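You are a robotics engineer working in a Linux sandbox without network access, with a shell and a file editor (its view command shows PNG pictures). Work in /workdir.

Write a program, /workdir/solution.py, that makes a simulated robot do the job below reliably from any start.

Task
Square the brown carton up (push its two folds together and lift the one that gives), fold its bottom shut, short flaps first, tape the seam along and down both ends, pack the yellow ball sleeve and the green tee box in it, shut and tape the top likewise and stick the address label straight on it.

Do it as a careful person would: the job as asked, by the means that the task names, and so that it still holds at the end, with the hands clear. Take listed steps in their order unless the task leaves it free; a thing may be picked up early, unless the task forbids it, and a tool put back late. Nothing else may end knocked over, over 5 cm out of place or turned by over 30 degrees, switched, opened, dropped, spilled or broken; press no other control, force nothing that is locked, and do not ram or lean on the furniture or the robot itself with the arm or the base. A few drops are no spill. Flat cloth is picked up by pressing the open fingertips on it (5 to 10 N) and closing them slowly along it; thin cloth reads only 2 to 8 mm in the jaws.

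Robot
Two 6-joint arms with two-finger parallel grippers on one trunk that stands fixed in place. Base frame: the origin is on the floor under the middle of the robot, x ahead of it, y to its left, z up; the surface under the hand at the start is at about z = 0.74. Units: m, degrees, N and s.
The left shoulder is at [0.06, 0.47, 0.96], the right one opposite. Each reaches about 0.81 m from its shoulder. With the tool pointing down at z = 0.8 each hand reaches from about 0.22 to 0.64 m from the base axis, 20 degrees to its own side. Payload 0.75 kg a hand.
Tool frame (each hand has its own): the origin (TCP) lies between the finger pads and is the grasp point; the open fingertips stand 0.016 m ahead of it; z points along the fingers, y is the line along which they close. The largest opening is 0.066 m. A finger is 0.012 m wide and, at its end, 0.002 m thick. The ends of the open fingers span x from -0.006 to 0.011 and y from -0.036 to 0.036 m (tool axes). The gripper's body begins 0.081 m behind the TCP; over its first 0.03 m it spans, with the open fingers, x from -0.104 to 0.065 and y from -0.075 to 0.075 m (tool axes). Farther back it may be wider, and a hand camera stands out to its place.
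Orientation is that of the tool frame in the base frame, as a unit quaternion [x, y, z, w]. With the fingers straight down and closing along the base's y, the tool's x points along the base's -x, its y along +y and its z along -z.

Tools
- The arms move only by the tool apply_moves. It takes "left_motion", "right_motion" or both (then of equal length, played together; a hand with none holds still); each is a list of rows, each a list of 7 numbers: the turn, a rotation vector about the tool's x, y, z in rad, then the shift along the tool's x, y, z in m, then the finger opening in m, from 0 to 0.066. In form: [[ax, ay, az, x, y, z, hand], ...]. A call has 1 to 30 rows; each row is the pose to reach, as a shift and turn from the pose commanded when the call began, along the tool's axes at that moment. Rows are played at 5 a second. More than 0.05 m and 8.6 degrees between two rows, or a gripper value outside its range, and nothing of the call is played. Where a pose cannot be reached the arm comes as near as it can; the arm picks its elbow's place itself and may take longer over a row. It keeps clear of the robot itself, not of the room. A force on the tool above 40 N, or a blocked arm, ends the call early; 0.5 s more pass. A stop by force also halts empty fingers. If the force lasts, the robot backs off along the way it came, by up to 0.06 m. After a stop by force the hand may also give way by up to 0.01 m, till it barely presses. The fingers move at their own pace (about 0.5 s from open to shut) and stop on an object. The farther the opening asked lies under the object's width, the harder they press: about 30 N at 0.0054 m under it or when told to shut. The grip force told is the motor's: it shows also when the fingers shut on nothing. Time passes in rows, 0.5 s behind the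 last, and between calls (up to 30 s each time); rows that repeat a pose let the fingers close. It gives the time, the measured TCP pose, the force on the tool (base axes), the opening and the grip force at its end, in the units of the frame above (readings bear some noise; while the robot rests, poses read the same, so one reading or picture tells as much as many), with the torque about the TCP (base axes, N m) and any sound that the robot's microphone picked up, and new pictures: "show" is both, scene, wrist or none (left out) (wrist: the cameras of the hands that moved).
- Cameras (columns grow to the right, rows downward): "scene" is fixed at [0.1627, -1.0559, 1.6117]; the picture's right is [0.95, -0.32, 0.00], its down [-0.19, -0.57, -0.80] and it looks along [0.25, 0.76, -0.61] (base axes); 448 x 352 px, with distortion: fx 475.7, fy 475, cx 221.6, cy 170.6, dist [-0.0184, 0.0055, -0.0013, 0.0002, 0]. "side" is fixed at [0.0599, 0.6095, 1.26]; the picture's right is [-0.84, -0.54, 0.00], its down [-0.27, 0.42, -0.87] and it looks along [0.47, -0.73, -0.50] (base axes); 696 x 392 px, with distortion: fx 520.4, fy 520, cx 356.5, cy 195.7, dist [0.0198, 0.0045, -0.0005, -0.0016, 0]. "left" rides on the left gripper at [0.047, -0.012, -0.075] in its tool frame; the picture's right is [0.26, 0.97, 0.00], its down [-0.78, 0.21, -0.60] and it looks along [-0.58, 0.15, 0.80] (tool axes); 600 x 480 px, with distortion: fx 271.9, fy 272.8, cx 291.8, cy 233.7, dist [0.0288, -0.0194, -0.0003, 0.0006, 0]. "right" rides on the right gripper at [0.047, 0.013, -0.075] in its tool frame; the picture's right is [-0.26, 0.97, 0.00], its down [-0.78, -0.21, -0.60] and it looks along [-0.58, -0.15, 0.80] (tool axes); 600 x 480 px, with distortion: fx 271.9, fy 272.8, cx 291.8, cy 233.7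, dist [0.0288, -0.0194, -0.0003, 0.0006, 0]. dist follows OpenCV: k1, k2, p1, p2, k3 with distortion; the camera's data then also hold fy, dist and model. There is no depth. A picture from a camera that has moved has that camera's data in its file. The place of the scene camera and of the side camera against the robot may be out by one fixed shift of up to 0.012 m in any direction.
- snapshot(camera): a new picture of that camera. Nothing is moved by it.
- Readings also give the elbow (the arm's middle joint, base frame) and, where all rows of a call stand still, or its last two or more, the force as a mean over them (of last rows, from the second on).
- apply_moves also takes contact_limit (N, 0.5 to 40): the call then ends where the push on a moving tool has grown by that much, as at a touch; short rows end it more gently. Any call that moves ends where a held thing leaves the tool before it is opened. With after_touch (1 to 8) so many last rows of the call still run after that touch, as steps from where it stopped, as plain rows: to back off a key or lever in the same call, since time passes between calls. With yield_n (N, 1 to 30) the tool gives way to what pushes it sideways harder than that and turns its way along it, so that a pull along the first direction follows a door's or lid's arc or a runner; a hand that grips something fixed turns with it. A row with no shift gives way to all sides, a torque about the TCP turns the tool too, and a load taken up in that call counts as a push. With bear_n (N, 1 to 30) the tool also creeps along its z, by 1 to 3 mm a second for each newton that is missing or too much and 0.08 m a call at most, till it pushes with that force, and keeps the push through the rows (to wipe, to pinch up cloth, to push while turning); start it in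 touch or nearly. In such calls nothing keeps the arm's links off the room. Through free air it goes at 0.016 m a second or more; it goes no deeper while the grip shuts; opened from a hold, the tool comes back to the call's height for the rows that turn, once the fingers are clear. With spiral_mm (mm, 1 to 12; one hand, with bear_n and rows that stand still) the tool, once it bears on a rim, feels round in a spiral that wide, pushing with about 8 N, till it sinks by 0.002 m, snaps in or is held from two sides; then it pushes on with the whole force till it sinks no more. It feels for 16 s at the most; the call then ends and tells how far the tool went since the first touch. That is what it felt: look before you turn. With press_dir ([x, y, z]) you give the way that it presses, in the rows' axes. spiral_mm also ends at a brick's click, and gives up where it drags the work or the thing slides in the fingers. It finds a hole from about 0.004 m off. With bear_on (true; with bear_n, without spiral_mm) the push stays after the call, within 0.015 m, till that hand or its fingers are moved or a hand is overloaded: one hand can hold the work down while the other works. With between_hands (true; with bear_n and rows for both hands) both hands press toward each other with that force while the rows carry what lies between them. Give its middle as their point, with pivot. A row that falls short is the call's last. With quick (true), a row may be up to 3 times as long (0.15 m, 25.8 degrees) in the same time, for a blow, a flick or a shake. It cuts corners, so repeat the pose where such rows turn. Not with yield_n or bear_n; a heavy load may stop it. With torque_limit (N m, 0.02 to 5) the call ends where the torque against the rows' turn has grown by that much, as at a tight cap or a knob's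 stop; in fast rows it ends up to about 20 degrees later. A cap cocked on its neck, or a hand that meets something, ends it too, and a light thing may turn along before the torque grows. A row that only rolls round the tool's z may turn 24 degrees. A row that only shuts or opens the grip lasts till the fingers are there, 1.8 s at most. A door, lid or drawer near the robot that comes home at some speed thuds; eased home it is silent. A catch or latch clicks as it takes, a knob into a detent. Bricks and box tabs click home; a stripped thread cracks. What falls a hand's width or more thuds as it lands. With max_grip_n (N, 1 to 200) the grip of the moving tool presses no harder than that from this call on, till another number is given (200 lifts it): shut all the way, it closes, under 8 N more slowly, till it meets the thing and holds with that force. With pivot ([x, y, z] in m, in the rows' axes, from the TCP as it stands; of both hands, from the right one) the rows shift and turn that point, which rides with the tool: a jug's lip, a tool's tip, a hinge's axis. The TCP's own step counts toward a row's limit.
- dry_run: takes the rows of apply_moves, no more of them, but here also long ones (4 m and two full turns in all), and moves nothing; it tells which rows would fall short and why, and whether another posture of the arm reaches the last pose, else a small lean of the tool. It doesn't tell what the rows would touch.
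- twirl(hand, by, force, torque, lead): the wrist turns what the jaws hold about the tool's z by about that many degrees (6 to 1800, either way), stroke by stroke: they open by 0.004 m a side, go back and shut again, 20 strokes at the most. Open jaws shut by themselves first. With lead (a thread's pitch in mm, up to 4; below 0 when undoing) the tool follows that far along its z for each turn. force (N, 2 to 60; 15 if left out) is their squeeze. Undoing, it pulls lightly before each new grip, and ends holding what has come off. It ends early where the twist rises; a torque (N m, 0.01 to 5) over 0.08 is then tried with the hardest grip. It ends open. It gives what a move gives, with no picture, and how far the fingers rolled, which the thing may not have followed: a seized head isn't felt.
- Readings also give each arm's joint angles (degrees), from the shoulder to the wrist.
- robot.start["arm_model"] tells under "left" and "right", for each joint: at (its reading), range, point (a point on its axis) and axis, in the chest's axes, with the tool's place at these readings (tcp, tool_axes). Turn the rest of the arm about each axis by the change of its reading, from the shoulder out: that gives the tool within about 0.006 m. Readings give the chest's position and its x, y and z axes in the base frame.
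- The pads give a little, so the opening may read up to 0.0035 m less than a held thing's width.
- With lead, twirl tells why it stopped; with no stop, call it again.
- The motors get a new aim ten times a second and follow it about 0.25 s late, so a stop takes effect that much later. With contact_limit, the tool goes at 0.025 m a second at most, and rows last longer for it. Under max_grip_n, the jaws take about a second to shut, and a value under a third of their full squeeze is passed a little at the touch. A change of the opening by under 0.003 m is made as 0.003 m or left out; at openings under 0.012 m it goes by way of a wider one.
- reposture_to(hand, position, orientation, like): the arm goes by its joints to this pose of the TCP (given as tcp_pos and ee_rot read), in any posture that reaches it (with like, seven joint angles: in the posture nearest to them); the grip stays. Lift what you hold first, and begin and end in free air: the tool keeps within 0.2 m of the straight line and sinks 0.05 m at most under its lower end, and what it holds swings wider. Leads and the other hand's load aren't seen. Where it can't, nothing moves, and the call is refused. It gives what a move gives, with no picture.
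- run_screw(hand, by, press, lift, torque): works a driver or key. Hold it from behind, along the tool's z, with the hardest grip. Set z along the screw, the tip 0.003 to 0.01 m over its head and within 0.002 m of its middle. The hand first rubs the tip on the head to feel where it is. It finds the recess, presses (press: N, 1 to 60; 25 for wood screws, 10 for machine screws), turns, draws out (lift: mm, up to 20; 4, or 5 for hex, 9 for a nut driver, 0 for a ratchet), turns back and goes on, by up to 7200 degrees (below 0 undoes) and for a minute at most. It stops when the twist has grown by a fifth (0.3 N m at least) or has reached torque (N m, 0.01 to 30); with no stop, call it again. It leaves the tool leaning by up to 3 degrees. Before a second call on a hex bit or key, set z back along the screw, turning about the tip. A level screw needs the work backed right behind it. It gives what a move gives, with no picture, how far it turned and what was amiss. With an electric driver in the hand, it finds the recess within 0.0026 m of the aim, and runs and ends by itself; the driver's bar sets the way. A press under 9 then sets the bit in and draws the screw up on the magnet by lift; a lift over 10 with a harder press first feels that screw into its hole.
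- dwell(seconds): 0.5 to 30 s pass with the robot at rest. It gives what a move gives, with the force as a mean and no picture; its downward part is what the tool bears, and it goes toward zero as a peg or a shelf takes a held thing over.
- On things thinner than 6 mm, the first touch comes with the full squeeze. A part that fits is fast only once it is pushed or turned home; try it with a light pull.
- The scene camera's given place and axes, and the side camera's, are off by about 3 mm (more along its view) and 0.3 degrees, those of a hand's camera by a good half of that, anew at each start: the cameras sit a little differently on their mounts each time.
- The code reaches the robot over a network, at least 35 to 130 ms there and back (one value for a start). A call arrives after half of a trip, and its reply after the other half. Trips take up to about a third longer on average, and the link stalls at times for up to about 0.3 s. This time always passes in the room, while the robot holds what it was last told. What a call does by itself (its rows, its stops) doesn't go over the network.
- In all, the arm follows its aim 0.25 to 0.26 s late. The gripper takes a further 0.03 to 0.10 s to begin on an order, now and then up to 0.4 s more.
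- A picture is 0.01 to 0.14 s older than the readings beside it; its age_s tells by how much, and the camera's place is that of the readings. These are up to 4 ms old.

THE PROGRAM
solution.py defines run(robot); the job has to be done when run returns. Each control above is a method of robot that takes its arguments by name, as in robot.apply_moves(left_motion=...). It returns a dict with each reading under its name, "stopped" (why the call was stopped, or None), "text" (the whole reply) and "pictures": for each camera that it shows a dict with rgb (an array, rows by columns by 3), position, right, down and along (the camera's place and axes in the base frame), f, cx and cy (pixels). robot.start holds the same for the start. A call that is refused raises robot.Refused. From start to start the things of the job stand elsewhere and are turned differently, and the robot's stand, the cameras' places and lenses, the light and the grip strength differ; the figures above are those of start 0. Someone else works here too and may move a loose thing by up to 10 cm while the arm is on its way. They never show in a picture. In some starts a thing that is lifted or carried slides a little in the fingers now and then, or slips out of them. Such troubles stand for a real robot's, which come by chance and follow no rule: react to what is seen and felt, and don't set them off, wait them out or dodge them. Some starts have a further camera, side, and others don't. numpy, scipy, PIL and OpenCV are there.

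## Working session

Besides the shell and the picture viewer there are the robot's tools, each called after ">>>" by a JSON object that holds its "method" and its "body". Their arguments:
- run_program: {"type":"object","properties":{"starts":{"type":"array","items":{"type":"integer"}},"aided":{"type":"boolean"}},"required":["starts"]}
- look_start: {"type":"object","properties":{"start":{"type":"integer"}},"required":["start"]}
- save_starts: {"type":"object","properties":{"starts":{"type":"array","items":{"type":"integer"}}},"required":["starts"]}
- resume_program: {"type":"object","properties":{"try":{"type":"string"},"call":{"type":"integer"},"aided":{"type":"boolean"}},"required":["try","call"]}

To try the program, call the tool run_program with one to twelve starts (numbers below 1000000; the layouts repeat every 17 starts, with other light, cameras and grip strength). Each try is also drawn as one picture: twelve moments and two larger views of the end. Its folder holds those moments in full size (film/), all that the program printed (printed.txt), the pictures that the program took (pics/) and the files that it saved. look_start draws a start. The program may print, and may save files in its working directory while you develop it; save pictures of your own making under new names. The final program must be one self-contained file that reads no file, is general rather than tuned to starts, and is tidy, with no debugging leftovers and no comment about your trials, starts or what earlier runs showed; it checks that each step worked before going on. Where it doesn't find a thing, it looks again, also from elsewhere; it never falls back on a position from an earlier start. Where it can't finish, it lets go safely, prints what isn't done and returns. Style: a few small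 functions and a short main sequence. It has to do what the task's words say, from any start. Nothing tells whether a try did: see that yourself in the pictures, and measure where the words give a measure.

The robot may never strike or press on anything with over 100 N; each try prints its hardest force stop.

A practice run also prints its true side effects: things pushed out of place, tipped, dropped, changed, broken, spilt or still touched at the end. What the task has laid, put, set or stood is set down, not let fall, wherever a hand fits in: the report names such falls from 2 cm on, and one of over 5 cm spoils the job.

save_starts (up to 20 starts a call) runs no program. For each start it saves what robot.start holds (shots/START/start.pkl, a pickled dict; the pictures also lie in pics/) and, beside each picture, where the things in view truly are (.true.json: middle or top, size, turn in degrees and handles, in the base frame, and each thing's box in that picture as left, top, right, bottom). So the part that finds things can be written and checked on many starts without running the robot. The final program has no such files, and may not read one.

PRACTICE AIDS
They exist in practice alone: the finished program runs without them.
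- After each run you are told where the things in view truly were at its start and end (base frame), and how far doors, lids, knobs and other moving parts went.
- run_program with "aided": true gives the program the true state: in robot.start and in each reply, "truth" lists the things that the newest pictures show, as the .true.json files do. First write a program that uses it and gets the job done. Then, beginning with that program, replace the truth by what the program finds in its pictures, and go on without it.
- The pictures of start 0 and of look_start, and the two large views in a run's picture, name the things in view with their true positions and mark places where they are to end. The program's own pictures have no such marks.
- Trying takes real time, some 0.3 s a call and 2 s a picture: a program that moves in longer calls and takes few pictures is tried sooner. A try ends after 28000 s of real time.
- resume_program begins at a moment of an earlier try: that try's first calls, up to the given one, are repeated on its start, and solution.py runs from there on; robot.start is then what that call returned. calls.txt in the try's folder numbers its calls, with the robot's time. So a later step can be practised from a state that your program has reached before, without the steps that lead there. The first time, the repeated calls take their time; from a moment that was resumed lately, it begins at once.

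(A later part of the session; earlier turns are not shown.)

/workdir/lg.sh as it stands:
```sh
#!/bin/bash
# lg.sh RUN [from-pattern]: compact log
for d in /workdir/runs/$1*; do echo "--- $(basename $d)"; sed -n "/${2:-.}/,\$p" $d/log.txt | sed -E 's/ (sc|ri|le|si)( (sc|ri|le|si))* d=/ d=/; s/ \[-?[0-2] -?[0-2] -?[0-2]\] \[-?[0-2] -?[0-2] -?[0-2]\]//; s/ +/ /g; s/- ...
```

```bash
cd /workdir/new && cat d_things.py f_main.py
```

```text
# ---------------------------------------------------------------- the things of the job

BROWN = Colour((0.21, 0.3, -0.55), (0.11, 0.16, 0.8), (1, 1, 0))
YELLOW = Colour((0.02, 1.1, -0.35), (0.15, 0.55, 1), (0, 0.5, 0))
GREEN = Colour((-0.53, 0.26, -0.85), (0.35, 0.28, 1.2), (-1, 0, 0))
RUST = Colour((0.7, 0.4, -0.8), (0.55, 0.8, 1), (0.5, 0.2, 0))
RED = Colour((1.1, 0.15, -0.9), (0.5, 0.4, 1), (1, 0, 0))
SLATE = Colour((-0.06, -0.11, -1.0), (0.1, 0.12, 0.7), (0, 0, -0.5))
WHITE = Colour((0, -0.02, 0.2), (0.08, 0.1, 0.5), (-0.5, -0.5, 0.4))
LENGTH, WIDTH, HEIGHT, FLAP, CARD = 0.21, 0.15, 0.101, 0.0755, 0.003
TOP = HEIGHT / 2 + CARD
LABEL = np.array([0.095, 0.06, 0.0004])
ROLLER, ROLLER_RADIUS = np.array([0.1415, -0.0505, 0]), 0.012

# How far a thing may be from where it is thought to be: three shifts, three turns, a carton's skew and four folds.
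SLIDING = np.r_[0.02, 0.02, 0, 0, 0, 0.2, np.zeros(5)]
RACKING = SLIDING + np.r_[np.zeros(6), 8, np.zeros(4)]
FLAPPING = RACKING + np.r_[np.zeros(7), [6] * 4]
HELD = np.r_[[0.005] * 3, [0.06] * 3, np.zeros(5)]


class Thing:
    """Something made of boxes, told by the colour of all but the `dull` ones and by `marks`, each a colour and boxes.

    No outline shows against its `vague` boxes. Unless it is held, it rests at the height `floor`."""

    def __init__(self, name, colour, boxes, dull=(), marks=(), vague=(), mass=0.0):
        self.name, self.colour, self.bright, self.dull, self.marks = name, colour, list(boxes), list(dull), marks
        self.T, self.floor, self.spread, self.vague, self.mass = np.eye(4), TABLE, SLIDING, vague, mass

    def parts(self):
        return self.bright + self.dull

    def boxes(self):
        return carried(self.T, self.parts())

    def looks(self):
        return carried(self.T, self.bright)

    def patches(self):
        return [(self.colour, self.looks()), *[(colour, carried(self.T, boxes)) for colour, boxes in self.marks]]

    def grounded(self):
        if self.floor:
            self.T = moved(self.T, (self.floor - corners(self.boxes())[:, 2].min()) * Z)
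        return self

    def placed(self, T, **changes):
        """A copy of it at another pose."""
        other = copy.copy(self)
        vars(other).update(changes, T=T)
        return other.grounded()

    def become(self, other):
        vars(self).update(vars(other))

    def guises(self):
        """Copies of it in the other states in which a mishap may leave it."""
        return []

    def varied(self, x, **changes):
        return self.placed(swung(moved(self.T, x[:3]), turned(x[3:6])), **changes)


def standing(x, y):
    return pose([x, y, TABLE], axes(Z, x=Y))


class Carton(Thing):
    """Its frame has x along the seam and z toward the upper flaps. Sides 0 and 1 are its ends (+x, -x), 2 and 3 its
    long sides (+y, -y). `skew` is the angle between its walls; a flap's fold is 0 when open and 90 when shut."""

    def __init__(self):
        super().__init__("carton", BROWN, [])
        self.T, self.skew, self.upper, self.lower = pose(R=axes(-X, x=Y)), 2.0, np.zeros(4), np.zeros(4)

    def wall(self, side):
        """A frame at the middle of a wall's inner face, with x along it and y inward."""
        across = heading(self.skew)
        middle = (LENGTH * X, -LENGTH * X, WIDTH * across, -WIDTH * across)[side] / 2
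        return pose(middle, rot(Z, (self.skew, self.skew + 180, 180, 0)[side]))

    def crease(self, side, fold=0.0, up=1):
        """A flap's frame, with x along its crease, z toward its end and y to its inner side."""
        return self.wall(side) @ pose(up * (HEIGHT / 2 - 0.004 * (side < 2)) * Z, rot(Y, 90 - 90 * up) @ rot(X, -fold))

    def flap(self, side, fold=None):
        """An upper flap's frame in the room."""
        return self.T @ self.crease(side, self.upper[side] if fold is None else fold)

    def parts(self, but=None):
        out = []
        for side, half in enumerate((WIDTH / 2, WIDTH / 2, LENGTH / 2, LENGTH / 2)):
            flap = [block([0.004 * (side < 2) - half, -CARD, 0], [half - 0.004 * (side < 2), 0, FLAP])]
            out += carried(self.wall(side), [block([-half, -CARD, -HEIGHT / 2], [half, 0, HEIGHT / 2])])
            out += carried(self.crease(side, self.lower[side], -1), flap)
            out += carried(self.crease(side, self.upper[side]), flap * (side != but))
        return out

    def looks(self):
        return self.boxes()

    def varied(self, x):
        return super().varied(x, skew=self.skew + x[6], upper=self.upper + x[7:])

    def guises(self):
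        if self.lower.any() or self.upper.max() > 12:
            return []
        lying = [self.placed(pose(self.T[:3, 3], axes(-X, x=Y)), skew=skew, upper=np.zeros(4)) for skew in (2.0, 45.0, 80.0)]
        return lying + [self.placed(standing(*self.T[:2, 3]), skew=skew) for skew in (80.0, 100.0)]

    def skewed(self, skew):
        """A copy with another skew, with side 2 where it is."""
        return self.placed(self.T @ pose(WIDTH / 2 * (heading(self.skew) - heading(skew))), skew=skew)


class Cuboid(Thing):
    def __init__(self, name, colour, *size):
        super().__init__(name, colour, [(np.eye(4), np.array(size) / 2)])

    def guises(self):
        return [self.placed(self.T, bright=[(T, half[[0, 2, 1]]) for T, half in self.bright])]


def tape_gun():
    """Its frame has x from the handle to the head; it lies with z up."""
    roll = [(pose([0.036, 0.008, -0.001], rot(Z, a)), np.array([0.0505, 0.0135, 0.0235])) for a in range(0, 180, 30)]
    handle, head = block([-0.1515, -0.0275, -0.014], [-0.027, -0.0075, 0.013]), block([0.06, -0.063, -0.029], [0.154, -0.02, 0.029])
    tape, plate = (pose([0.11, 0, 0], rot(Z, -48)), np.array([0.057, 0.002, 0.025])), block([-0.04, -0.03, -0.029], [0, 0.01, -0.025])
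    return Thing("tape gun", RUST, [handle, *roll], [head], [(RED, [handle])], [head, tape, plate], mass=0.45)


def label_feeder():
    """Its frame is that of the label on it, with x from the label's free end to its far end."""
    body, back = (block([x, -0.059, -0.075], [0.095, 0.059, -0.001]) for x in (-0.013, 0.05))
    sides = [block([-0.013, k * 0.033, -0.04], [0.05, k * 0.059, -0.001]) for k in (1, -1)]
    return Thing("label feeder", WHITE, [(np.eye(4), LABEL / 2)], [body], [(SLATE, [back]), (SLATE, sides)])


def refine(views, things, others, slack):
    """The views, shifted by about `slack` at most, and the things, varied, so that they fit; and the share that does."""
    def scene(x):
        changes, shifts = np.split(x, [len(SLIDING) * len(things)])
        return ([view.posed(moved(view.T, shift)) for view, shift in zip(views, shifts.reshape(-1, 3))],
                [thing.varied(change) for thing, change in zip(things, np.split(changes, len(things)))])

    spread = np.concatenate([thing.spread if thing.floor else HELD for thing in things] + [np.full(3 * len(views), slack)])
    x, share = fit(scene, np.zeros(len(spread)), spread, others)
    return *scene(x), share


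def swivelled(views, thing, tcp, others):
    """About the pose in which a held thing is seen, as it may have swivelled between the pads."""
    poses = [tcp @ pose(R=rot(Y, a)) @ inv(tcp) @ thing.T for a in (0, -10, 10, -20, 20, -30)]
    return next((T for T in poses if refine(views, [thing.placed(T)], others, 0.003)[2] > 0.6), thing.T)


def sight(views, things, others, reach, slack=0.003, guises=()):
    """Fit the things to the views; gives the shifted views. If need be, the first thing is searched for within `reach`,
    also in other guises."""
    shifted, seen, share = refine(views, things, others, slack)
    for guess in [things[0], *guises, things[0], things[0]]:
        if share > (0.92 if guises else 0.8):
            break
        change = search(views, guess.patches(), guess.T[:3, 3], reach)
        second = refine(views, [guess.placed(change @ guess.T), *things[1:]], others, slack)
        if second[2] > share + (0.05 if guess is things[0] else 0.1):
            shifted, seen, share = second
        elif min(share, second[2]) > 0.7 and not guises:
            break
    if share < 0.55:
        raise Failed(f"the {things[0].name} is not to be seen")
    for thing, better in zip(things, seen):
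        thing.become(better)
    return shifted


# ---------------------------------------------------------------- looking round

SURVEY = {"left": [[0, 4, 77, 20, 105, 7], [10, 12, 112, 86, 57, 0], [60, -16, 146, 36, -27, 126], [70, 15, 69, -20, 62, 86],
                   [56, 48, 37, -30, 56, -64], [70, 31, 48, -25, 76, -122], [58, 12, 84, -21, 68, -93],
                   [20, 28, 100, -86, -57, -143], [50, 18, 128, 55, -48, -149], [39, 9, 132, -73, -43, 129],
                   [70, 21, 104, 83, -37, 52]],
          "right": [[-9, -13, 98, -13, 77, -114], [-11, 2, 95, 37, 72, -60], [68, -35, 139, -57, 59, -25],
                    [90, 16, 87, -64, 95, -88], [53, 46, 42, -51, 88, -56], [71, 20, 72, -34, 69, -149],
                    [48, -12, 109, -22, 63, -133], [66, 10, 132, 87, -63, 129], [9, 0, 141, -91, -58, 92],
                    [55, -14, 147, 86, -23, -140], [35, 13, 101, 42, 29, 153]]}
MID_TABLE = np.array([0.55, -0.1, TABLE])
UNSEEN = [block([0.2, -1, 0.7], [1, 1, 0.83]), block([0.62, -0.6, 0.7], [1, 0.3, 1.02])]


def grid(xs, ys, z=TABLE):
    return np.array([[x, y, z] for x in xs for y in ys])


def survey(rig):
    """Views from all round, each with the joint readings at which it was taken."""
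    def shot(camera):
        rig.note(rig.robot.dwell(seconds=0.5))
        return rig.shoot(rig.view(camera)), camera.arm and camera.arm.q

    shots = []
    for arm in rig.arms:
        arm.travel(HOME)
    for arm in rig.arms:
        for q in SURVEY[arm.side]:
            arm.travel(np.radians(q + RANDOM.uniform(-2, 2, 6)))
            shots.append(shot(arm.camera))
        arm.travel(HOME)
    return shots + [shot(camera) for camera in rig.cameras]


class Calibration:
    """Finds the arms' and the cameras' errors from the shots of a survey."""

    def __init__(self, rig, shots):
        self.rig, self.shots, self.matches = rig, shots, Matches([view for view, _ in shots])
        arm = [0.045] * 6 + [0.003] * 3 + [0.006, 0.006, 0] + [0.002] * 2
        mounts = [np.array([3, 3, 5, 5, 5, 5]) * (0.0006 if camera.arm else 0.001) for camera in rig.cameras]
        self.spread = np.concatenate([arm, arm, [0.007] * 3, *mounts])
        self.x = np.zeros(len(self.spread))

    def chains(self, x):
        return {arm: Chain(arm.side, error) for arm, error in zip(self.rig.arms, (x[:14], x[14:28]))}

    def mounts(self, x):
        return {camera: moved(camera.mount @ pose(error[:3], turned(error[3:])), x[28:31] * (not camera.arm))
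                for camera, error in zip(self.rig.cameras, x[31:len(self.x)].reshape(-1, 6))}

    def views(self, x):
        chains, mounts = self.chains(x), self.mounts(x)
        return [view.posed((chains[view.camera.arm].forward(q) if view.camera.arm else np.eye(4)) @ mounts[view.camera])
                for view, q in self.shots]

    def roughly(self):
        """Make the views agree on their features."""
        for scale in (40, 28, 20, 14, 10, 7, 5, 3, 2, 1.5, 1, 1):
            self.x = solve(lambda x: self.matches.misses(self.views(x)), self.x, self.spread, scale)
        if len(self.matches.places(self.views(self.x))) < 300:
            raise Failed("the pictures have too little in common to calibrate the arms")
        return self.views(self.x)

    def finely(self, things):
        """Make them agree also on the outlines of things that lie on the table, and hand the result to the rig."""
        def scene(x):
            slid = zip(things, np.split(x[len(self.x):], len(things)))
            return self.views(x), [thing.varied(shift) for thing, shift in slid]

        spread = np.r_[self.spread, np.tile(SLIDING, len(things))]
        x, _ = fit(scene, np.r_[self.x, np.zeros(len(spread) - len(self.x))], spread, [], (6, 4, 3), self.matches.misses)
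        views, chains, mounts = self.views(x), self.chains(x), self.mounts(x)
        for arm in chains:
            arm.chain = arm.calibrated = chains[arm]
        for camera in mounts:
            camera.mount = mounts[camera]
        return views


def balance(camera, views):
    """Learn in which tint a camera shows the table."""
    top, own = grid(np.arange(0.36, 0.7, 0.01), np.arange(-0.6, 0.3, 0.01)), [v for v in views if v.camera is camera]
    tints = np.vstack([sample(view.tint, view.project(top))[view.sees(top)] for view in own])
    cast = np.median(tints[tints[:, 2] >= np.median(tints[:, 2])], 0)
    camera.white = camera.white + cast
    for view in own:
        view.tint -= cast


def anywhere(views, thing):
    """Find a thing, wherever on the table it lies."""
    thing = thing.placed(pose(MID_TABLE, thing.T[:3, :3]))
    sight(views, [thing], [], (0.35, 0.8, np.pi), slack=0)
    return thing


def table_edge(views, lines):
    """Of lines of points at the table's height, the one that all the views show as an edge."""
    def sharpness(view):
        pixels, brightness = view.project(lines), view.tint[..., 2]
        out = unit(np.gradient(pixels, axis=1) @ [[0, -1], [1, 0]] + 1e-9)
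        near, far = (np.abs(sample(brightness, pixels + k * out) - sample(brightness, pixels - k * out)) for k in (1.5, 5))
        return (np.minimum(near, np.minimum(far, 0.08)) * view.sees(lines)).sum(1)

    return lines[np.argmax(sum(map(sharpness, views)))]


def table_corner(views, things):
    """Where the table's near edge and its left end meet."""
    views = [view.without([box for thing in things for box in thing.boxes()]) for view in views]
    x, y, _ = np.array([thing.T[:3, 3] for thing in things]).T
    xs, ys = np.arange(0.2, x.min(), 0.002), np.arange(y.max() + 0.04, 0.9, 0.002)
    near = table_edge(views, np.array([grid([x], np.arange(-0.5, 0.25, 0.01)) for x in xs]))[0, 0]
    return near, table_edge(views, np.array([grid(near + np.arange(0.02, 0.4, 0.01), [y]) for y in ys]))[0, 1]


def clutter(points):
    """A box, turned and leaning as they do, round the features that stand over the table."""
    points = points[np.all((points > [0.5, -0.8, 0.83]) & (points < [1.1, 0.6, 1.15]), 1)]
    _, cell, counts = np.unique(np.round(points / 0.02), axis=0, return_inverse=True, return_counts=True)
    solid = points[counts[cell.ravel()] >= 4]
    if len(solid) < 100:
        return UNSEEN[1:]
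    R = axes(np.linalg.eigh(np.cov(solid.T))[1][:, 0], y=Z)
    feet = solid - (solid[:, 2:] - TABLE) * R[:, 1] / R[2, 1]
    low, high = np.percentile(np.vstack([solid, feet]) @ R, [0.5, 99.5], axis=0)
    return carried(pose(R=R), [block(low - [0.04, 0, 0.005], high + [0.04, 0.04, 0.005])])


def look_round(rig):
    """Calibrate the arms and the cameras, and find the things, the table's edges and what else stands about."""
    rig.furniture = FURNITURE + UNSEEN
    calibration = Calibration(rig, survey(rig))
    views = calibration.roughly()
    for camera in rig.cameras:
        balance(camera, views)
    things = [anywhere(views, thing) for thing in (
        Carton(), Cuboid("ball sleeve", YELLOW, 0.135, 0.046, 0.046), Cuboid("tee box", GREEN, 0.095, 0.05, 0.03))]
    views = calibration.finely(things)
    things = [anywhere(views, thing) for thing in [*things, label_feeder(), tape_gun()]]
    rig.carton, rig.sleeve, rig.tees, rig.feeder, rig.gun = rig.things = things
    if rig.carton.T[1, 0] < 0:
        rig.carton.T = swung(rig.carton.T, rot(Z, 180))
    rig.near_edge, rig.left_end = table_corner(views, things)
    rig.furniture = FURNITURE + clutter(calibration.matches.places(views))


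# ---------------------------------------------------------------- the job

JOB = [("clear the bench", clear_bench),
       ("square the carton", partial(attempt, square)),
       ("stand it up", partial(attempt, stand_up)),
       ("shut its bottom", shut),
       ("tape its bottom", tape),
       ("turn it over", partial(attempt, flip)),
       ("pack it", fill),
       ("shut its top", shut),
       ("tape its top", tape),
       ("stick the label on", label_carton)]


def find_things(rig):
    for _ in range(2):
        with suppress(Failed):
            return look_round(rig)
    look_round(rig)


def run(robot):
    rig, done = Rig(robot), 0
    try:
        find_things(rig)
        for _, step in JOB:
            step(rig, rig.carton)
            done += 1
    except (Failed, robot.Refused) as why:
        print(f"Stopped, as {why}. Not done: {', '.join(what for what, _ in JOB[done:])}.")
        for arm in rig.arms:
            withdraw(arm)
```

```bash
cd /workdir/new && sed -n 440,843p e_steps.py
```

```text
    arm, hand = rig.right, partial(rolling, rig)
    rig.locate(carton, rig.gun)
    arm.move(hand(WALL + 0.024, 0.024), hand(WALL + 0.024, 0.016), step=0.005)
    offset = arm.press(-9 * Z, hand(WALL + 0.024, ROLLER_RADIUS))
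    arm.move(moved(hand(TAPE_END, ROLLER_RADIUS), offset), step=0.008)
    arm.push = np.zeros(3)
    arm.move(hand(TAPE_END, 0.04), hand(TAPE_END, 0.11, -25), step=0.01)
    rig.locate(carton, rig.gun)


ON_SEAM = grid(np.arange(-0.1, 0.015, 0.005), (-0.01, 0.01), TOP + 0.001)
ON_WALL = np.array([[-LENGTH / 2 - CARD - 0.001, y, TOP - down] for y in (-0.01, 0.01) for down in np.arange(0.005, 0.04, 0.004)])


def taped(rig, carton, points):
    return rig.redder(*at(carton.T, [points, points * [1, 4.5, 1]])) > 0.85


def tape_strip(rig, gun):
    """Lay a strip from the right wall to beyond the seam's middle, while the left hand holds the flaps down."""
    take_gun(rig, gun)
    rig.left.press(-16 * Z, rig.left.aim)
    roll_up(rig, rig.carton)
    roll_along(rig, rig.carton)
    put_down(rig.right, rig.right.origin)
    rig.right.watch(rig.carton)
    if not (taped(rig, rig.carton, ON_SEAM) and taped(rig, rig.carton, ON_WALL)):
        raise Failed("the tape has gaps")


def squeezing(way, hold, *grip):
    """A hand's path to a carton, along a way with it and off again; `hold` gives its pose on it at a step of the way."""
    stages = [(0, 0.05), (0, 0.015), *[(step, 0) for step in range(len(way))], (-1, 0.015), (-1, 0.05)]
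    return [way[step] @ hold(step, *grip, off) for step, off in stages]


def squeeze(rig, carton, way, holds, grips, force, dislike):
    """Squeeze the carton between the hands and lead it along way()."""
    chosen = [arm.begin(lambda *grip: squeezing(way(), hold, *grip), grips, carton, OPEN, boxes=arm.obstacles(carton), dislike=dislike)
              for arm, hold in zip(rig.arms, holds)]

    def hands(step, off):
        return [carton.T @ hold(step, *grip, off) for hold, grip in zip(holds, chosen)]

    rig.together(hands(0, 0.05), hands(0, 0.015), step=0.01)
    if strayed(rig, carton) > 0.015:
        raise Failed("the carton has moved")
    rig.together(hands(0, 0.004), step=0.01)
    for step, carton.T in [(0, carton.T), *enumerate(way())]:
        left, right = hands(step, 0)
        rig.right.push = force * unit((at(left, 0.016 * Z) - at(right, 0.016 * Z)) * [1, 1, 0])
        rig.left.push = -rig.right.push
        rig.together((left, right), step=0.012, turn=4)
    rig.left.push = rig.right.push = np.zeros(3)
    rig.together(hands(-1, 0.015), step=0.003)
    rig.together(hands(-1, 0.05), step=0.01)


def at_corner(out, _, roll, lean, k, off):
    """The open fingertips astride one of the carton's upright edges; `out` is the level way out of that corner."""
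    R = rot(out, roll) @ axes(tilt(-out, 90 - lean), y=k * np.cross(Z, out))
    inward = OPEN / 2 * np.cos(np.radians(roll)) - 0.007 * np.sin(np.radians(lean))
    corner = np.sign(out) * [LENGTH / 2 + CARD, WIDTH / 2 + CARD, 0] + (HEIGHT / 2 - 0.016 - OPEN / 2 * abs(R[2, 1])) * Z
    return tool(corner + (min(off, 0.015) - inward) * out + max(off - 0.015, 0) * Z, R[:, 2], y=R[:, 1])


def turn(rig, carton):
    """Give the shut carton half a turn on the bench, in two strokes, each time by two opposite corners."""
    grips, goal = list(product(range(-45, 46, 15), (35, 50, 62, 72), (1, -1))), carton.placed(swung(rig.bench, rot(Z, 180))).T
    stops = [moved(swung(goal, rot(Z, -rest)), shift) for rest in (70, 90) for shift in grid((0, -0.025, -0.05), (-0.03, 0, 0.03), 0)]

    def dislike(roll, lean, k):
        return abs(roll) / 200 + abs(lean - 45) / 100

    def way(start, end):
        return [blend(start, end, s) for s in np.linspace(0, 1, 5)]

    def holds(start, end):
        out = max(map(heading, (45, 135, 225, 315)), key=lambda corner: blend(start, end, 0.5)[1, :3] @ corner)
        return partial(at_corner, out), partial(at_corner, -out)

    def cost(*stroke):
        return brushing(rig, *stroke) + sum(
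            arm.choose(partial(squeezing, way(*stroke), hold), grips, carton, arm.obstacles(carton), dislike)[0]
            for arm, hold in zip(rig.arms, holds(*stroke)))

    for _ in range(4):
        if angle(carton.T, goal) < 12:
            return
        stop = goal if angle(carton.T, goal) < 110 else min(
            stops, key=lambda T: cost(carton.T, T) + cost(T, goal) + lacking(T[0, 3] - rig.near_edge - 0.04, 0.04))
        squeeze(rig, carton, lambda: way(carton.T, stop), holds(carton.T, stop), grips, 6, dislike)
        seek(rig, carton, rig.arms)
    raise Failed("the carton does not turn")


def hold_shut(rig, carton):
    press_flaps(rig, carton, on_flaps(rig, carton, ((0, 0.05), (0, 0.003)))[1])


def tape(rig, carton):
    """Tape the seam in two halves, with a half turn of the carton between them."""
    carton.spread = RACKING
    attempt(tape_strip, rig, rig.gun, arms=[rig.right])
    rig.left.lift_off()
    rig.left.watch(carton)
    attempt(turn, rig, carton)
    carton.T = carton.T @ pose(R=rot(Z, 180))
    attempt(hold_shut, rig, carton)
    attempt(tape_strip, rig, rig.gun, arms=[rig.right])
    rig.left.lift_off()


def flip(rig, carton):
    """Turn the carton over about its seam, between the open fingertips of both hands."""
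    unturned, turns = carton.placed(carton.T), np.linspace(0, 180, 7)
    leans = 11 * np.cos(np.radians(np.r_[0, turns, 180]))

    def way():
        over = [swung(rig.bench, rot(Y, a)) for a in turns]
        return [carton.T, *[moved(T, 0.195 * Z) for T in over], moved(over[-1], (TOP - 0.002) * Z)]

    def on_wall(side, step, roll, k, off):
        tip = np.array([0, -CARD - off - 0.007 * abs(np.sin(np.radians(leans[step]))), 0])
        return carton.wall(side) @ pose(-0.008 * Z, rot(Y, roll)) @ tool(tip, rot(X, -leans[step]) @ Y, y=k * X)

    squeeze(rig, carton, way, [partial(on_wall, 0), partial(on_wall, 1)], list(product(range(-30, 31, 10), (1, -1))), 10,
            lambda roll, k: abs(roll) / 60)
    carton.become(carton.placed(rig.bench, skew=90.0, upper=np.zeros(4), lower=np.full(4, 90.0), spread=FLAPPING * (np.arange(11) != 6)))
    seek(rig, carton, rig.arms)
    if taped(rig, unturned.placed(carton.T), ON_SEAM):
        carton.become(unturned.placed(carton.T))
        raise Failed("the taped side is still up")


# ---------------------------------------------------------------- the goods

def picking(thing, along, lean, turn_by, depth=0.016):
    """The path to one of the goods, with the jaws over its long sides."""
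    (_, half), = thing.bright
    tip = np.array([along * (half[0] - 0.016), 0, half[2] - depth])
    return from_above(thing.T @ pose(R=rot(Z, turn_by)) @ tool(tip, tilt(X, lean), x=-X))


def pick(arm, thing, grips):
    """Take one of the goods by the best of these grips, and lift it."""
    above, taken = picking(thing, *arm.begin(partial(picking, thing), grips, thing, OPEN,
                                             dislike=lambda along, lean, *_: abs(lean) / 200 + abs(along) / 2))
    across = 2 * thing.bright[0][1][1]
    arm.grasp(taken, 15, across - 0.006, across + 0.002)
    arm.take(thing)
    arm.move(above, step=0.015)


def unfit(rig, thing, T):
    """How badly this place suits one of the goods while the carton is worked on."""
    boxes = carried(T, thing.parts())
    (x, y, _), reach = corners(boxes).T, np.linalg.norm((T[:3, 3] - SHOULDER["left"])[:2])
    return (lacking(gap(boxes, rig.work_room), 0.02) ** 0.5 + 2 * lacking(gap(boxes, rig.boxes(thing)), 0.04)
            + lacking(gap(boxes, carton_room(rig.packing_place)), 0.08)
            + lacking(min(x.min() - rig.near_edge, rig.left_end - y.max()), 0.012)
            + lacking(min(0.62 - reach, reach - 0.34), 0.05) ** 0.5)


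PARKING = list(product((-0.5, 0, 0.5), range(-45, 46, 15), (0, 180), (0.02,)))


def effort(arm, thing, grips=PARKING):
    return arm.choose(partial(picking, thing), grips, thing)[0]


def park(rig, thing):
    """Move one of the goods out of the way; where the left hand cannot reach it, the right one passes it on."""
    places = [(pose(p, rot(Z, a)),) for a in range(0, 360, 45)
              for p in grid(np.arange(0.25, 0.64, 0.03), np.arange(-0.02, 0.5, 0.03), thing.T[2, 3])]
    for arm in rig.arms[::-1] if effort(rig.left, thing) > effort(rig.right, thing) + 2 else [rig.left]:
        if unfit(rig, thing, thing.T) > 0.3:
            pick(arm, thing, PARKING)
            _, place, _ = arm.choose(lambda T: from_above(T @ inv(arm.in_hand)), places,
                                     dislike=lambda T: 4 * unfit(rig, thing, T) + np.abs(T[:2, 3] - [0.5, 0.4]) @ [1, 3])
            put_down(arm, *place or [arm.origin])
            rig.locate(thing)
            if arm is rig.right:
                arm.watch(rig.carton)
    if unfit(rig, thing, thing.T) > 1.5:
        raise Failed(f"the {thing.name} is still in the way")


def is_in(carton, thing):
    return np.all(np.abs(at(inv(carton.T), thing.T[:3, 3])) < np.array([LENGTH, WIDTH, HEIGHT]) / 2)


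def pack(rig, thing, along, roll, incline):
    """Lay one of the goods across the carton's floor. The hand only fits in leaning, with its fingers near the far wall."""
    arm, carton, floor = rig.left, rig.carton, 0.0055 - HEIGHT / 2

    def inside(x, height, yaw=0.0, rolled=0.0):
        R = rot(Z, yaw) @ rot(Y, -rolled)
        return carton.T @ tool(rot(Z, yaw) @ [0, -0.052, 0] + [x, 0, floor + height], R @ tilt(-Y, 32), x=R @ Y)

    def path(yaw):
        return [inside(0, 0.25, yaw), inside(0, 0.175, yaw), inside(0, 0.165), inside(along, 0.1, 0, roll), inside(along, 0.05, 0, roll)]

    if is_in(carton, thing):
        return
    grips = [(1, 32 - incline, a) for a in (0, 180)]
    if effort(arm, thing, grips) > 3:
        park(rig, thing)
    pick(arm, thing, grips)
    yaw, = arm.begin(path, [(50,), (-50,)], carton)
    if strayed(rig, thing) > 0.012:
        raise Failed(f"the {thing.name} has slid in the fingers")
    arm.move(*path(yaw), step=0.015)
    arm.shift(-0.025 * Z, contact_limit=7)
    arm.leave(pose(thing.T[:3, 3], axes(Z, x=thing.T[:3, 0])), max(carton.T[2, 3] + floor, corners(thing.boxes())[:, 2].min()))
    arm.jaws(arm.width + 0.011)
    arm.move(inside(along, 0.1, 0, roll), inside(0, 0.15), backed(inside(0, 0.15), 0.08), step=0.015)
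    rig.locate(thing, carton, reach=(0.04, 0.03, 0.4))
    if not is_in(carton, thing):
        raise Failed(f"the {thing.name} is not in the carton")


def fill(rig, carton):
    attempt(hold, rig, carton, rig.left, rig.packing_place)
    rig.left.let_go()
    attempt(pack, rig, rig.sleeve, 0.039, 9, 3)
    attempt(pack, rig, rig.tees, -0.023, 0, 12)
    rig.things = [carton, rig.feeder, rig.gun]


# ---------------------------------------------------------------- the label

def on_label(sway, k):
    """The tool's pose in the label's frame, with the jaws over the label's free end."""
    R = rot(Y, 15) @ rot(Z, -sway)
    return tool(np.array([0.015 - LABEL[0] / 2, 0.018 * np.sin(np.radians(sway)), 0]), R @ X, y=k * R @ Z)


def label_place(carton, arm):
    """On the near long flap, with the label's free end toward the hand that lays it."""
    return carton.T @ pose([0, 0.039, TOP], rot(Z, 90 - 90 * SIGN[arm.side]))


def peeling(feeder, *grip):
    T = feeder.T @ on_label(*grip)
    return [backed(T, 0.05), T, *[moved(T, feeder.T[:3, :3] @ by) for by in ([-0.003, 0, 0.015], [-0.023, 0, 0.045], [-0.05, 0, 0.1])]]


def laying(place, grip, height, ahead=0.0):
    """The tool's pose while it lowers the label to a place, far end first."""
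    held = (0.015 - LABEL[0] / 2) * X
    return place @ pose(held + [ahead, 0, height], rot(Y, 8)) @ pose(-held) @ on_label(*grip)


def plan_label(rig, feeder):
    """The hand and the grip that best serve to peel and to lay the label, and where the carton is out of their way."""
    carton = rig.carton.placed(rig.bench)

    def to_peel(arm, grip, *things):
        with supposing(rig, things=[feeder, rig.gun, *things]):
            return arm.choose(partial(peeling, feeder), [grip], feeder, rig.furniture + rig.boxes(), margin=0.02)[0]

    def to_lay(arm, grip):
        path = [laying(label_place(carton, arm), grip, height) for height in (0.09, 0.005)]
        return arm.choose(lambda: path, work=rig.carton, boxes=rig.furniture + feeder.boxes() + carton.boxes())[0]

    def aside(place):
        return (to_peel(arm, grip, carton.placed(place)) + distance(place, carton.T)
                + lacking(gap(carton.placed(place).boxes(), rig.boxes(rig.carton)), 0.03))

    arm, grip = min([(arm, (-SIGN[arm.side] * sway, k)) for arm in rig.arms for sway in (-10, 0, 10, 20) for k in (1, -1)],
                    key=lambda way: to_peel(*way) + to_lay(*way))
    return arm, grip, min([moved(carton.T, -SIGN[arm.side] * y * Y) for y in np.arange(0, -0.34, -0.02)], key=aside)


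def peel(rig, feeder, arm, grip):
    arm.begin(partial(peeling, feeder), [grip], feeder, 0.024)
    _, taken, *peeled = peeling(feeder, *grip)
    arm.grasp(taken, 200, -1, 0.003)
    arm.take(Thing("label", WHITE, feeder.bright).placed(feeder.T, floor=None))
    arm.move(*peeled, step=0.005)
    return arm.held


def lay(rig, carton, arm, grip):
    """Lower the label on to its place, allowing for how it is seen to hang in the jaws."""
    label = arm.held
    if not label:
        raise Failed("the label is lost")
    arm.begin(lambda: [laying(label_place(carton, arm), grip, height) for height in (0.09, 0.005)], work=carton)
    arm.move(laying(label_place(carton, arm), grip, 0.045))
    label.T = label.T @ pose(-0.007 * Z, rot(Y, 9))
    with suppress(Failed):
        rig.locate(label, carton, reach=(0.025, 0.025, 0.2))
    place = label_place(carton, arm)
    off = inv(place) @ label.T
    aimed = place @ inv(pose(off[:3, 3] * [1, 1, 0], rot(Z, bearing(off[:, 0]))))
    arm.move(laying(aimed, grip, 0.045), laying(aimed, grip, 0.025, 0.004), laying(aimed, grip, 0.005), step=0.005)
    arm.leave(place, place[2, 3])


def press_on(rig, label, arm):
    """Hold the label's far half down while the other hand lets go, and press it on from end to end."""
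    other, along = arm.other, label.T[:3, 0]

    def pad(x, lean, k):
        return label.T @ tool(np.array([x, 0, 0.003]), tilt(-X, lean), y=k * Y)

    option = arm.begin(lambda *option: from_above(pad(0.03, *option), pad(0, *option)), product((25, 35), (1, -1)), rig.carton,
                       0.028, look=False)
    offset = arm.press(-6 * Z, pad(0.03, *option))
    with suppress(Failed):
        other.move(*[moved(other.aim, 0.004 * Z)] * 2, grip=0.008)
    other.move(moved(other.aim, -0.03 * along), step=0.004, grip=0.008)
    other.shift(0.05 * (Z - along))
    other.watch(rig.carton)
    for x in np.linspace(0.04, -0.04, 7):
        arm.push = np.zeros(3)
        arm.move(moved(arm.aim, 0.006 * Z), moved(pad(x, *option), offset + 0.006 * Z))
        arm.push = -8 * Z
        arm.move(*[moved(pad(x, *option), offset)] * 2)
    arm.lift_off()
    arm.watch(rig.carton)


def label_carton(rig, carton):
    arm, grip, aside = plan_label(rig, rig.feeder)
    attempt(slide, rig, carton, aside, arm.other)
    arm.other.watch(carton)
    label = attempt(peel, rig, rig.feeder, arm, grip)
    attempt(slide, rig, carton, rig.bench, arm.other, arms=[arm.other])
    arm.other.watch(carton)
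    attempt(lay, rig, carton, arm, grip, arms=[arm.other])
    press_on(rig, label, arm.other)
    rig.locate(label, carton)
    if abs(label.T[:3, 0] @ carton.T[:3, 1]) > np.sin(np.radians(8)):
        raise Failed("the label lies askew")


# ---------------------------------------------------------------- where to work

def turning_room(place):
    return [(place @ pose(0.13 * Z, rot(Z, a)), np.array([0.127, 0.034, 0.13])) for a in range(0, 180, 30)]


def carton_room(place):
    return carried(place, [block([-0.108, -0.078, 0], [0.108, 0.078, 0.18])])


def best_place(rig, fixed, room, wish, weights):
    """The place near the wished one where the standing carton has its room(place) and stays on the table."""
    def cost(place):
        return (lacking(gap(room(place), fixed), 0.025) + lacking(place[0, 3] - rig.near_edge - 0.07, 0.035)
                + np.abs(place[:2, 3] - wish) @ weights)

    return min([standing(*wish + shift[:2]) for shift in grid(np.arange(-0.12, 0.1, 0.01), np.arange(-0.1, 0.04, 0.01))], key=cost)


def squaring_room(rig, flat):
    """What the flat carton sweeps on its way to where it lies, and what it sweeps as it is squared there."""
    way = [pose(blend(rig.carton.T, flat.T, drawn)[:3, 3], blend(rig.carton.T, flat.T, swung_by)[:3, :3])
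           for drawn, swung_by in ((0.3, 0), (0.6, 0.3), (1, 0.5))]
    return ([box for T in way for box in flat.placed(T).boxes()],
            [box for skew in (flat.skew, 90, 135) for box in flat.skewed(skew).boxes()])


def squaring_cost(rig, fixed, place):
    flat = rig.carton.placed(place)
    cost = sum(lacking(gap(boxes, fixed), 0.02) for boxes in squaring_room(rig, flat))
    cost += lacking(min(at(place, [x, 0, 0.04])[0] for x in (-0.2, 0.2)) - rig.near_edge, 0.02)
    cost += angle(place, rig.carton.T) / 100 + distance(place, rig.bench)
    for arm, skew, path, options in (
            (rig.left, 45, lambda k: [at_low_fold(flat, 0.012, 0, k)], [(-1,), (1,)]),
            (rig.left, 90, lambda: [on_upper_wall(flat, 90, "left")], [()]),
            (rig.right, 90, lambda: [at_high_fold(flat, skew, 0.012) for skew in (0, 45, 90)], [()]),
            (rig.right, 135, lambda: [on_upper_wall(flat, skew, "right") for skew in (80, 135)], [()]),
            (rig.right, 80, partial(standing_up, flat.skewed(80), rig.bench), STANDING_UP)):
        if cost > 4:
            return np.inf
        cost += arm.choose(path, options, boxes=fixed + flat.skewed(skew).boxes(), margin=0.02)[0]
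    return cost


def plan_places(rig):
    """Choose where the carton is folded and taped, packed, and squared, and what room all that takes."""
    fixed = rig.furniture[1:] + rig.feeder.boxes() + rig.gun.boxes()
    rig.gun_place = rig.gun.T
    rig.bench = best_place(rig, fixed, turning_room, np.array([0.41, -0.04]), (2, 4))
    rig.packing_place = best_place(rig, fixed, carton_room, np.array([rig.bench[0, 3], 0.03]), (2, 12))
    places = [pose(p, rot(Z, a) @ axes(-X, x=Y)) for a in range(-20, 41, 10)
              for p in grid(np.arange(0.32, 0.52, 0.02), np.arange(-0.32, -0.09, 0.025))]
    with supposing(rig, things=[rig.feeder, rig.gun]):
        rig.squaring_place = min(places, key=partial(squaring_cost, rig, fixed))
    flat = rig.carton.placed(rig.squaring_place)
    rig.work_room = (turning_room(rig.bench) + carton_room(rig.packing_place) + sum(squaring_room(rig, flat), [])
                     + carried(rig.bench, [block([0, -0.06, 0], [0.32, 0.06, 0.1])])
                     + carried(flat.T @ flat.wall(2), [block([-0.25, 0, -0.06], [0, 0.1, 0.06])]))


def clear_bench(rig, _):
    plan_places(rig)
    for thing in sorted((rig.sleeve, rig.tees), key=partial(effort, rig.left)):
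        attempt(park, rig, thing)
    rig.left.watch(rig.carton)
```

```bash
cd /workdir && ./lg.sh 081_start19 | head -90; cat new/h.py | head -120
```

```text
--- 081_start19
edges 0.294 0.500 clutter ['[624 -241 744 967 108 1025]'] [0.03, 0.96, 0.04, 1.0, 0.0, 0.91, 0.03, 0.96, 0.02, 1.0, 0.26, 0.94, 0.07, 0.9, 0.02, 0.95]
 [436 -172 746] 75 err [-6 0 0] 0 w2
 ball sleeve [338 114 763] -75 err [-7 1 0] 0 tilt 0
 tee box [457 98 755] -92 err [-6 3 0] 0 tilt 0
 label feeder [517 264 815] 1 err [-5 0 0] 0 tilt 0
 tape gun [486 -523 769] 6 err [-6 2 0] 1 tilt 0
== 1 clear the bench #108 t=152 cpu=45
== 2 park ball sleeve #109 t=176 cpu=68
 #114 see park/pick ball sleeve 0.05 1.0 d=78 [348 191] -75 err [-6 2 0] 1 tilt 0
 #119 see park/pick ball sleeve 1.0 d=1 [348 190] -76 err [-6 1 0] 0 tilt 0
 l park/pick cost 0.03 [0.0, 0.0, 0.0, 0.02] [ 43 20 106 2 52 -32]
 #122 grasp l park/pick w=45.2 f=12
 l park/put_down cost 0.04 [] [ 8 21 94 2 63 8]
 #132 see clear_bench/park ball sleeve 1.0 d=2 [488 402] 0 err [-6 1 0] 0 tilt 0
== 3 park tee box #133 t=204 cpu=72
 #139 see park/pick tee box 1.0 d=3 [0 0 3] [0 0 0] [457 95] -92 err [-6 0 0] 0 tilt 0
 l park/pick cost 0.11 [0.0, 0.0, 0.0, 0.02] [ 42 47 62 2 70 -50]
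 #142 grasp l park/pick w=48.6 f=15
 l park/put_down cost 0.18 [] [ 3 45 56 2 78 -87]
 #152 see clear_bench/park tee box 0.94 d=2 [0 0 3] [0 0 0] [608 430] -90 err [-4 0 0] 0 tilt 0
places [410 -40] [410 30] [440 -120] 90 [488 402] 0 [608 430] -90
== 4 square #154 t=233 cpu=76
 #160 see slide/drag 0.99 d=2 [436 -173] 75 sk 2 err [-6 -1 0] 0 w2
 l slide/drag cost 0.09 [0.14, 0.08, 12.0, -45.0] [55 47 61 -1 58 11]
 #166 see slide/drag 0.99 d=1 [436 -174] 75 sk 2 err [-6 -2 0] 0 w2
 r slide/drag cost 0.05 [0.14, 0.03, 0.0, 0.0] [ 23 21 108 0 49 22]
 #169 press l slide/drag [0 0 -2] [-2. 4. 13.]
 #170 press r slide/drag [0 0 0] [-3. -1. 12.]
 #178 see slide/drag 0.96 d=7 [442 -125] 90 sk 2 err [-6 -1 0] 0 w2
 #186 see square/push_folds 0.95 d=2 [443 -124] 90 sk 2 err [-5 0 0] 0 w2
 l square/push_folds cost 0.10 [0, 1] [ 33 39 94 69 38 -18]
 #194 see square/push_folds 0.98 d=1 [442 -124] 90 sk 2 err [-6 0 0] 0 w2
 r square/push_folds cost 0.15 [] [ 2 26 113 51 50 -125]
 #196 press l square/push_folds [0 0 1] [-8. 7. 10.]
 #197 press r square/push_folds [0 0 0] [-7. -3. 10.]
 #203 STOP push_folds/together stopped in row 4 (right hand): the force on the tool passed its limit at 40 N (the readings are from after the
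Beginning a step anew, as a move ended early (stopped in row 4 (right hand): the force on the tool passed its limit at 40 N (the readings are from after the stop); the commanded pose is now 
 #214 see 0.96 d=27 [447 -149] 91 sk 2 err [-7 1 0] 0 w2
 #223 see slide/drag 0.98 d=2 [448 -150] 91 sk 2 err [-6 0 0] 0 w2
 r slide/drag cost 0.06 [0, 0, 12, 45] [39 31 92 2 43 -7]
 #226 press r slide/drag [0 0 3] [-1. 0. 6.]
 #233 see slide/drag 0.99 d=12 [445 -127] 90 sk 2 err [-7 -2 0] 0 w2
 #240 see square/push_folds 0.98 d=2 [446 -125] 90 sk 2 err [-6 0 0] 0 w2
 l square/push_folds cost 0.10 [0, 1] [ 32 39 92 68 39 -18]
 #249 see square/push_folds 0.98 d=1 [446 -125] 90 sk 2 err [-6 0 0] 0 w2
 r square/push_folds cost 0.16 [] [ 2 26 113 51 50 -125]
 #251 press l square/push_folds [0 0 1] [-10. 8. 12.]
 #252 press r square/push_folds [0 0 0] [-6. -2. 8.]
 #273 see square/overbend 0.93 d=17 [447 -58] 90 sk 96 err [-5 0 0] 0 w95
 #279 see square/overbend 0.94 d=2 [446 -59] 90 sk 95 
 l square/overbend cost 0.05 [] [ 41 34 64 32 59 -59]
 #282 press l square/overbend [0 0 3] [-3. 4. 5.]
 #284 press r square/overbend [0 0 0] [-3. -3. 13.]
 #298 see square 0.95 d=7 [445 -83] 91 sk 79 err [-7 0 0] 0 w79
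== 5 stand_up #299 t=390 cpu=89
 #303 REFUSED reposture_to it found no way there; nothing moved
 #311 see stand_up 0.95 d=2 [446 -83] 91 sk 80 err [-7 -1 0] 0 w79
 r stand_up cost 0.35 [-20, 1] [ 83 18 137 -111 63 70]
 #314 grasp r stand_up w=4.6 f=26
== 6 shut its bottom #318 t=418 cpu=90
== 7 shut_right #319 t=419 cpu=90
 #327 see shut_right/crease_short 0.89 d=6 [411 -43] 90 sk 78 [0 3 0 0] err [-5 3 0] 0 w78
 r shut_right/crease_short cost -1.28 [0.035, -30.0, 1.0, 42.0] [ 54 13 85 -28 69 70]
 #330 grasp r shut_right/crease_short w=2.6 f=21
 #341 see shut_right/hold 0.93 d=7 [414 -39] 90 sk 79 [-1 14 0 0] err [-5 0 0] 1 w79 b 0 14 0 -2
 l shut_right/hold cost 0.10 [30, 1] [ 45 9 90 26 60 -52]
 #344 grasp l shut_right/hold w=2.6 f=20
 #355 see shut_right/push_short 0.82 d=6 [413 -39] 91 sk 78 [ 1 12 -7 0] err [-4 -2 0] 1 w79 b -1 14 -3 -1
 r shut_right/push_short cost 0.16 [15, 15, 1] [ 35 12 89 21 76 -141]
 r shut_right/pinch_short cost 0.23 [0.04, 20.0, -1.0] [ 47 24 70 -18 73 60]
 #366 STOP shut_right/pinch_short stopped in row 3 (right hand): the held thing left the tool; the commanded pose is now the measured one
== 8 shut_left #370 t=489 cpu=94
 #379 see shut_left/hold 0.79 0.82 d=10 [416 -33] 91 sk 80 [ 3 90 -12 -2] err [-3 -2 0] 1 w82 b -1 19 -4 -1
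 r shut_left/hold cost 0.11 [30, -1] [ 44 -2 104 22 53 -59]
 #382 grasp r shut_left/hold w=2.9 f=20
 #394 see shut_left/push_short 0.82 d=8 [411 -36] 90 sk 79 [ 3 91 -8 -5] err [-4 3 0] 0 w81 b -1 19 -4 -1
 l shut_left/push_short cost 0.14 [-15, 15, -1] [ 38 27 69 22 89 -155]
 #407 see shut_left/bend_long 0.34 0.89 d=89 [375 -95] 99 sk 64 [90 91 -7 -8] err [-8 1 -4] 0 w65 b 2 12 0 -3
 #413 LOST shut_left/bend_long [0.28, 0.36, 0.28, 0.22] sc ri le si err [10 67 -23] -5 w71 b 2 14 0 -3
 r shut_left/bend_long cost 0.09 [90, -1] [ 0 35 95 84 94 57]
Beginning a step anew, as the is not to be seen.
 #426 see shut 0.77 0.77 d=42 [355 -94] 106 sk 70 [90 91 -1 -3] err [-6 2 0] -1 w71 b 1 14 0 -2
 #434 see shut_left/hold 0.73 0.73 d=2 [356 -94] 107 sk 70 [90 91 -1 -2] err [-6 2 0] 0 w71 b 1 14 0 -2
 r shut_left/hold cost 0.09 [30, -1] [ 33 -5 107 30 69 -82]
 #437 grasp r shut_left/hold w=4.1 f=20
 #449 see shut_left/push_short 0.83 d=49 [410 -30] 89 sk 93 [90 91 0 -3] err [-8 2 0] -1 w95 b 1 35 -1 -1 t 0 0 -3 1
 #455 see shut_left/push_short 0.79 0.53 0.79 d=7 [409 -29] 90 sk 96 [90 91 0 -3] err [-8 -1 0] 0 w95 b 1 35 -1 -1 t 0 0 -3 1
 l shut_left/push_short cost 0.09 [-15, 15, -1] [ 47 39 50 23 88 -133]
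 #469 see shut_left/bend_long 0.87 d=10 [415 -28] 92 sk 93 [90 91 1 -2] err [-7 1 0] 0 w93 b 3 18 -1 -1 t 0 0 -3 1


# ================================================================ development harness
import base64, builtins, io, pickle, sys, time, traceback, zlib
np.set_printoptions(suppress=True, linewidth=220)
H = type("H", (), dict(calls=0, point=0, skip=None, truth={}, rig=None, locs=[], shares=[], snaps=[], t0=time.process_time()))
LOG = open("log.txt", "w")
NAMES = {"carton": "brown carton", "ball sleeve": "yellow ball sleeve", "tee box": "green tee box", "tape gun": "red tape gun",
         "label feeder": "address label", "label": "address label"}


def print(*a):
    builtins.print(*a, file=LOG, flush=True)


def mm(v):
    return "[" + " ".join("%.0f" % (1000 * x) for x in np.ravel(v)) + "]"


def where(skip=()):
    f, out = sys._getframe(2), []
    while f and len(out) < 2:
        n = f.f_code.co_name
        if n not in skip and n[0] not in "<_" and n not in ("attempt", "run", "begin", "watch", "locate", "seek", "choose"): out.append(n)
        f = f.f_back
    return "/".join(out[::-1])


class Proxy:
    def __init__(self, robot):
        self.robot, self.start, self.Refused = robot, robot.start, robot.Refused

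    def __getattr__(self, name):
        def _call(**k):
            try: reply = getattr(self.robot, name)(**k)
            except self.Refused as e:
                print("  #%d REFUSED" % H.calls, name, str(e)[:200]); raise
            H.calls += 1
            if name == "snapshot": H.snaps.append(H.calls)
            for t in reply.get("truth") or []: H.truth[t["name"]] = dict(t, call=H.calls)
            if name != "snapshot":
                for line in reply["text"].splitlines():
                    if line.startswith("heard") and "rip" not in line or "out of reach" in line: print("  #%d" % H.calls, where(), line[:150])
                if reply.get("stopped"): print("  #%d STOP" % H.calls, where(("play", "move", "both", "shift", "jaws", "repose")), reply["stopped"][:110])
            return reply
        return _call


def live(rig):
    out = {"rig": rig, "left": rig.left, "right": rig.right}
    out.update({"cam_" + c.name: c for c in rig.cameras})
    out.update({n: getattr(rig, n) for n in ("carton", "sleeve", "tees", "feeder", "gun") if hasattr(rig, n)})
    return out


def dump(rig, extra=None):
    objs = live(rig); ids = {id(o): k for k, o in objs.items()}
    ids.update({id(v): "G" + k for k, v in globals().items() if isinstance(v, Colour) or isinstance(v, type) and v.__module__ == Rig.__module__})
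    f = io.BytesIO(); p = pickle.Pickler(f); p.persistent_id = lambda o: ids.get(id(o))
    state = {k: {a: ({x: y for x, y in b.items() if x not in ("pictures", "truth")} if a == "last" else b) for a, b in vars(o).items() if a != "robot"} for k, o in objs.items()}
    p.dump((state, extra))
    return zlib.compress(pickle.dumps(({k: type(o).__name__ for k, o in objs.items()}, f.getvalue())))


def restore(blob, objs=None):
    kinds, data = pickle.loads(zlib.decompress(blob))
    objs = objs or {k: object.__new__(globals()[c]) for k, c in kinds.items()}
    u = pickle.Unpickler(io.BytesIO(data)); u.persistent_load = lambda k: globals()[k[1:]] if k[0] == "G" else objs[k]
    state, extra = u.load()
    for k, v in state.items(): vars(objs[k]).update(v)
    for k, o in objs.items():
        if isinstance(o, Thing): o.vague = tape_gun().vague if k == "gun" else ()
    if not hasattr(objs["rig"], "gun_place") and "gun" in objs: objs["rig"].gun_place = objs["gun"].T
    return objs, extra


def checkpoint(name):
    """True if the step is to be skipped."""
    H.point += 1
    if H.skip is not None:
        if H.point < H.skip: return True
        H.skip = None; restore(RESUME, H.objs); H.rig.note(H.rig.robot.dwell(seconds=0.5)); patch(H.rig)
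    elif not MOCK:
        H.rig.note(H.rig.robot.dwell(seconds=0.5))
    if not MOCK: open("state%02d.bin" % H.point, "wb").write(dump(H.rig, (H.point, H.calls, H.job, H.job_point)))
    print("== %d %s #%d t=%.0f cpu=%.0f" % (H.point, name, H.calls, H.rig.last["time"], time.process_time() - H.t0))
    if H.point == STOP: raise KeyboardInterrupt


def flaps():
    g = lambda n: H.truth.get("brown carton " + n)
    a = lambda n: "%3.0f" % g(n)["now"] if g(n) and g(n)["call"] > H.calls - 5 else "  -"
    fl = {w: [a(f"{s} {w} flap").strip() for s in ("left", "right", "front", "back")] for w in ("bottom", "top")}
    return "w" + a("left wall").strip() + "".join(" %s %s" % (w[0], " ".join(v)) for w, v in fl.items() if set(v) - {"0", "-0", "1", "-1", "-", "2"})


def against(thing):
    t = H.truth.get(NAMES[thing.name])
    if not t or t["call"] < H.calls - 5: return ""
    if thing.name == "carton":
        off = min([at(thing.T @ thing.wall(s), [0, -CARD / 2, 0]) - t["centre"] for s in (2, 3)], key=np.linalg.norm)
        return "err %s %.0f %s" % (mm(off), (bearing(thing.T[:3, 0]) - t["yaw"] + 90) % 180 - 90, flaps())
    if thing.name == "tape gun" and not thing.floor:
        d = inv(thing.T)[:3, :3] @ unit(np.array(t["centre"]) - t["handles"][0])
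        return "err %s dir %.0f %.0f grip %s %s" % (mm(thing.T[:3, 3] - t["centre"]), bearing(d) - 10.4, np.degrees(d[2]), mm(inv(H.rig.right.in_hand)[:3, 3]), inv(H.rig.right.in_hand)[:3, 2].round(2))
    return "err %s %.0f tilt %s" % (mm(thing.T[:3, 3] - t["centre"]), (bearing(thing.T[:3, 0]) - t["yaw"] - 90 * ("label" in thing.name) + 90) % 180 - 90, t["tilt"])


def traced():
    _attempt, _locate, _refine, _choose, _begin, _press, _shows, _grasp = attempt, Rig.locate, refine, Arm.choose, Arm.begin, Arm.press, Rig.redder, Arm.grasp

    def _a(step, rig, thing, *more, **k):
        if not checkpoint(step.__name__ + " " + thing.name): return step(rig, thing, *more) if MOCK else _attempt(step, rig, thing, *more, **k)

    def _r(views, things, others, slack):
        out = _refine(views, things, others, slack); H.shares.append(round(float(out[2]), 2)); H.used = "".join(v.camera.name[:2] + " " for v in views)
        return out

    def _l(rig, *things, **k):
        H.shares, H.snaps, H.used, before, blob = [], [], "", [a.chain.base[:3, 3] for a in rig.arms], dump(rig, (things, k))
```

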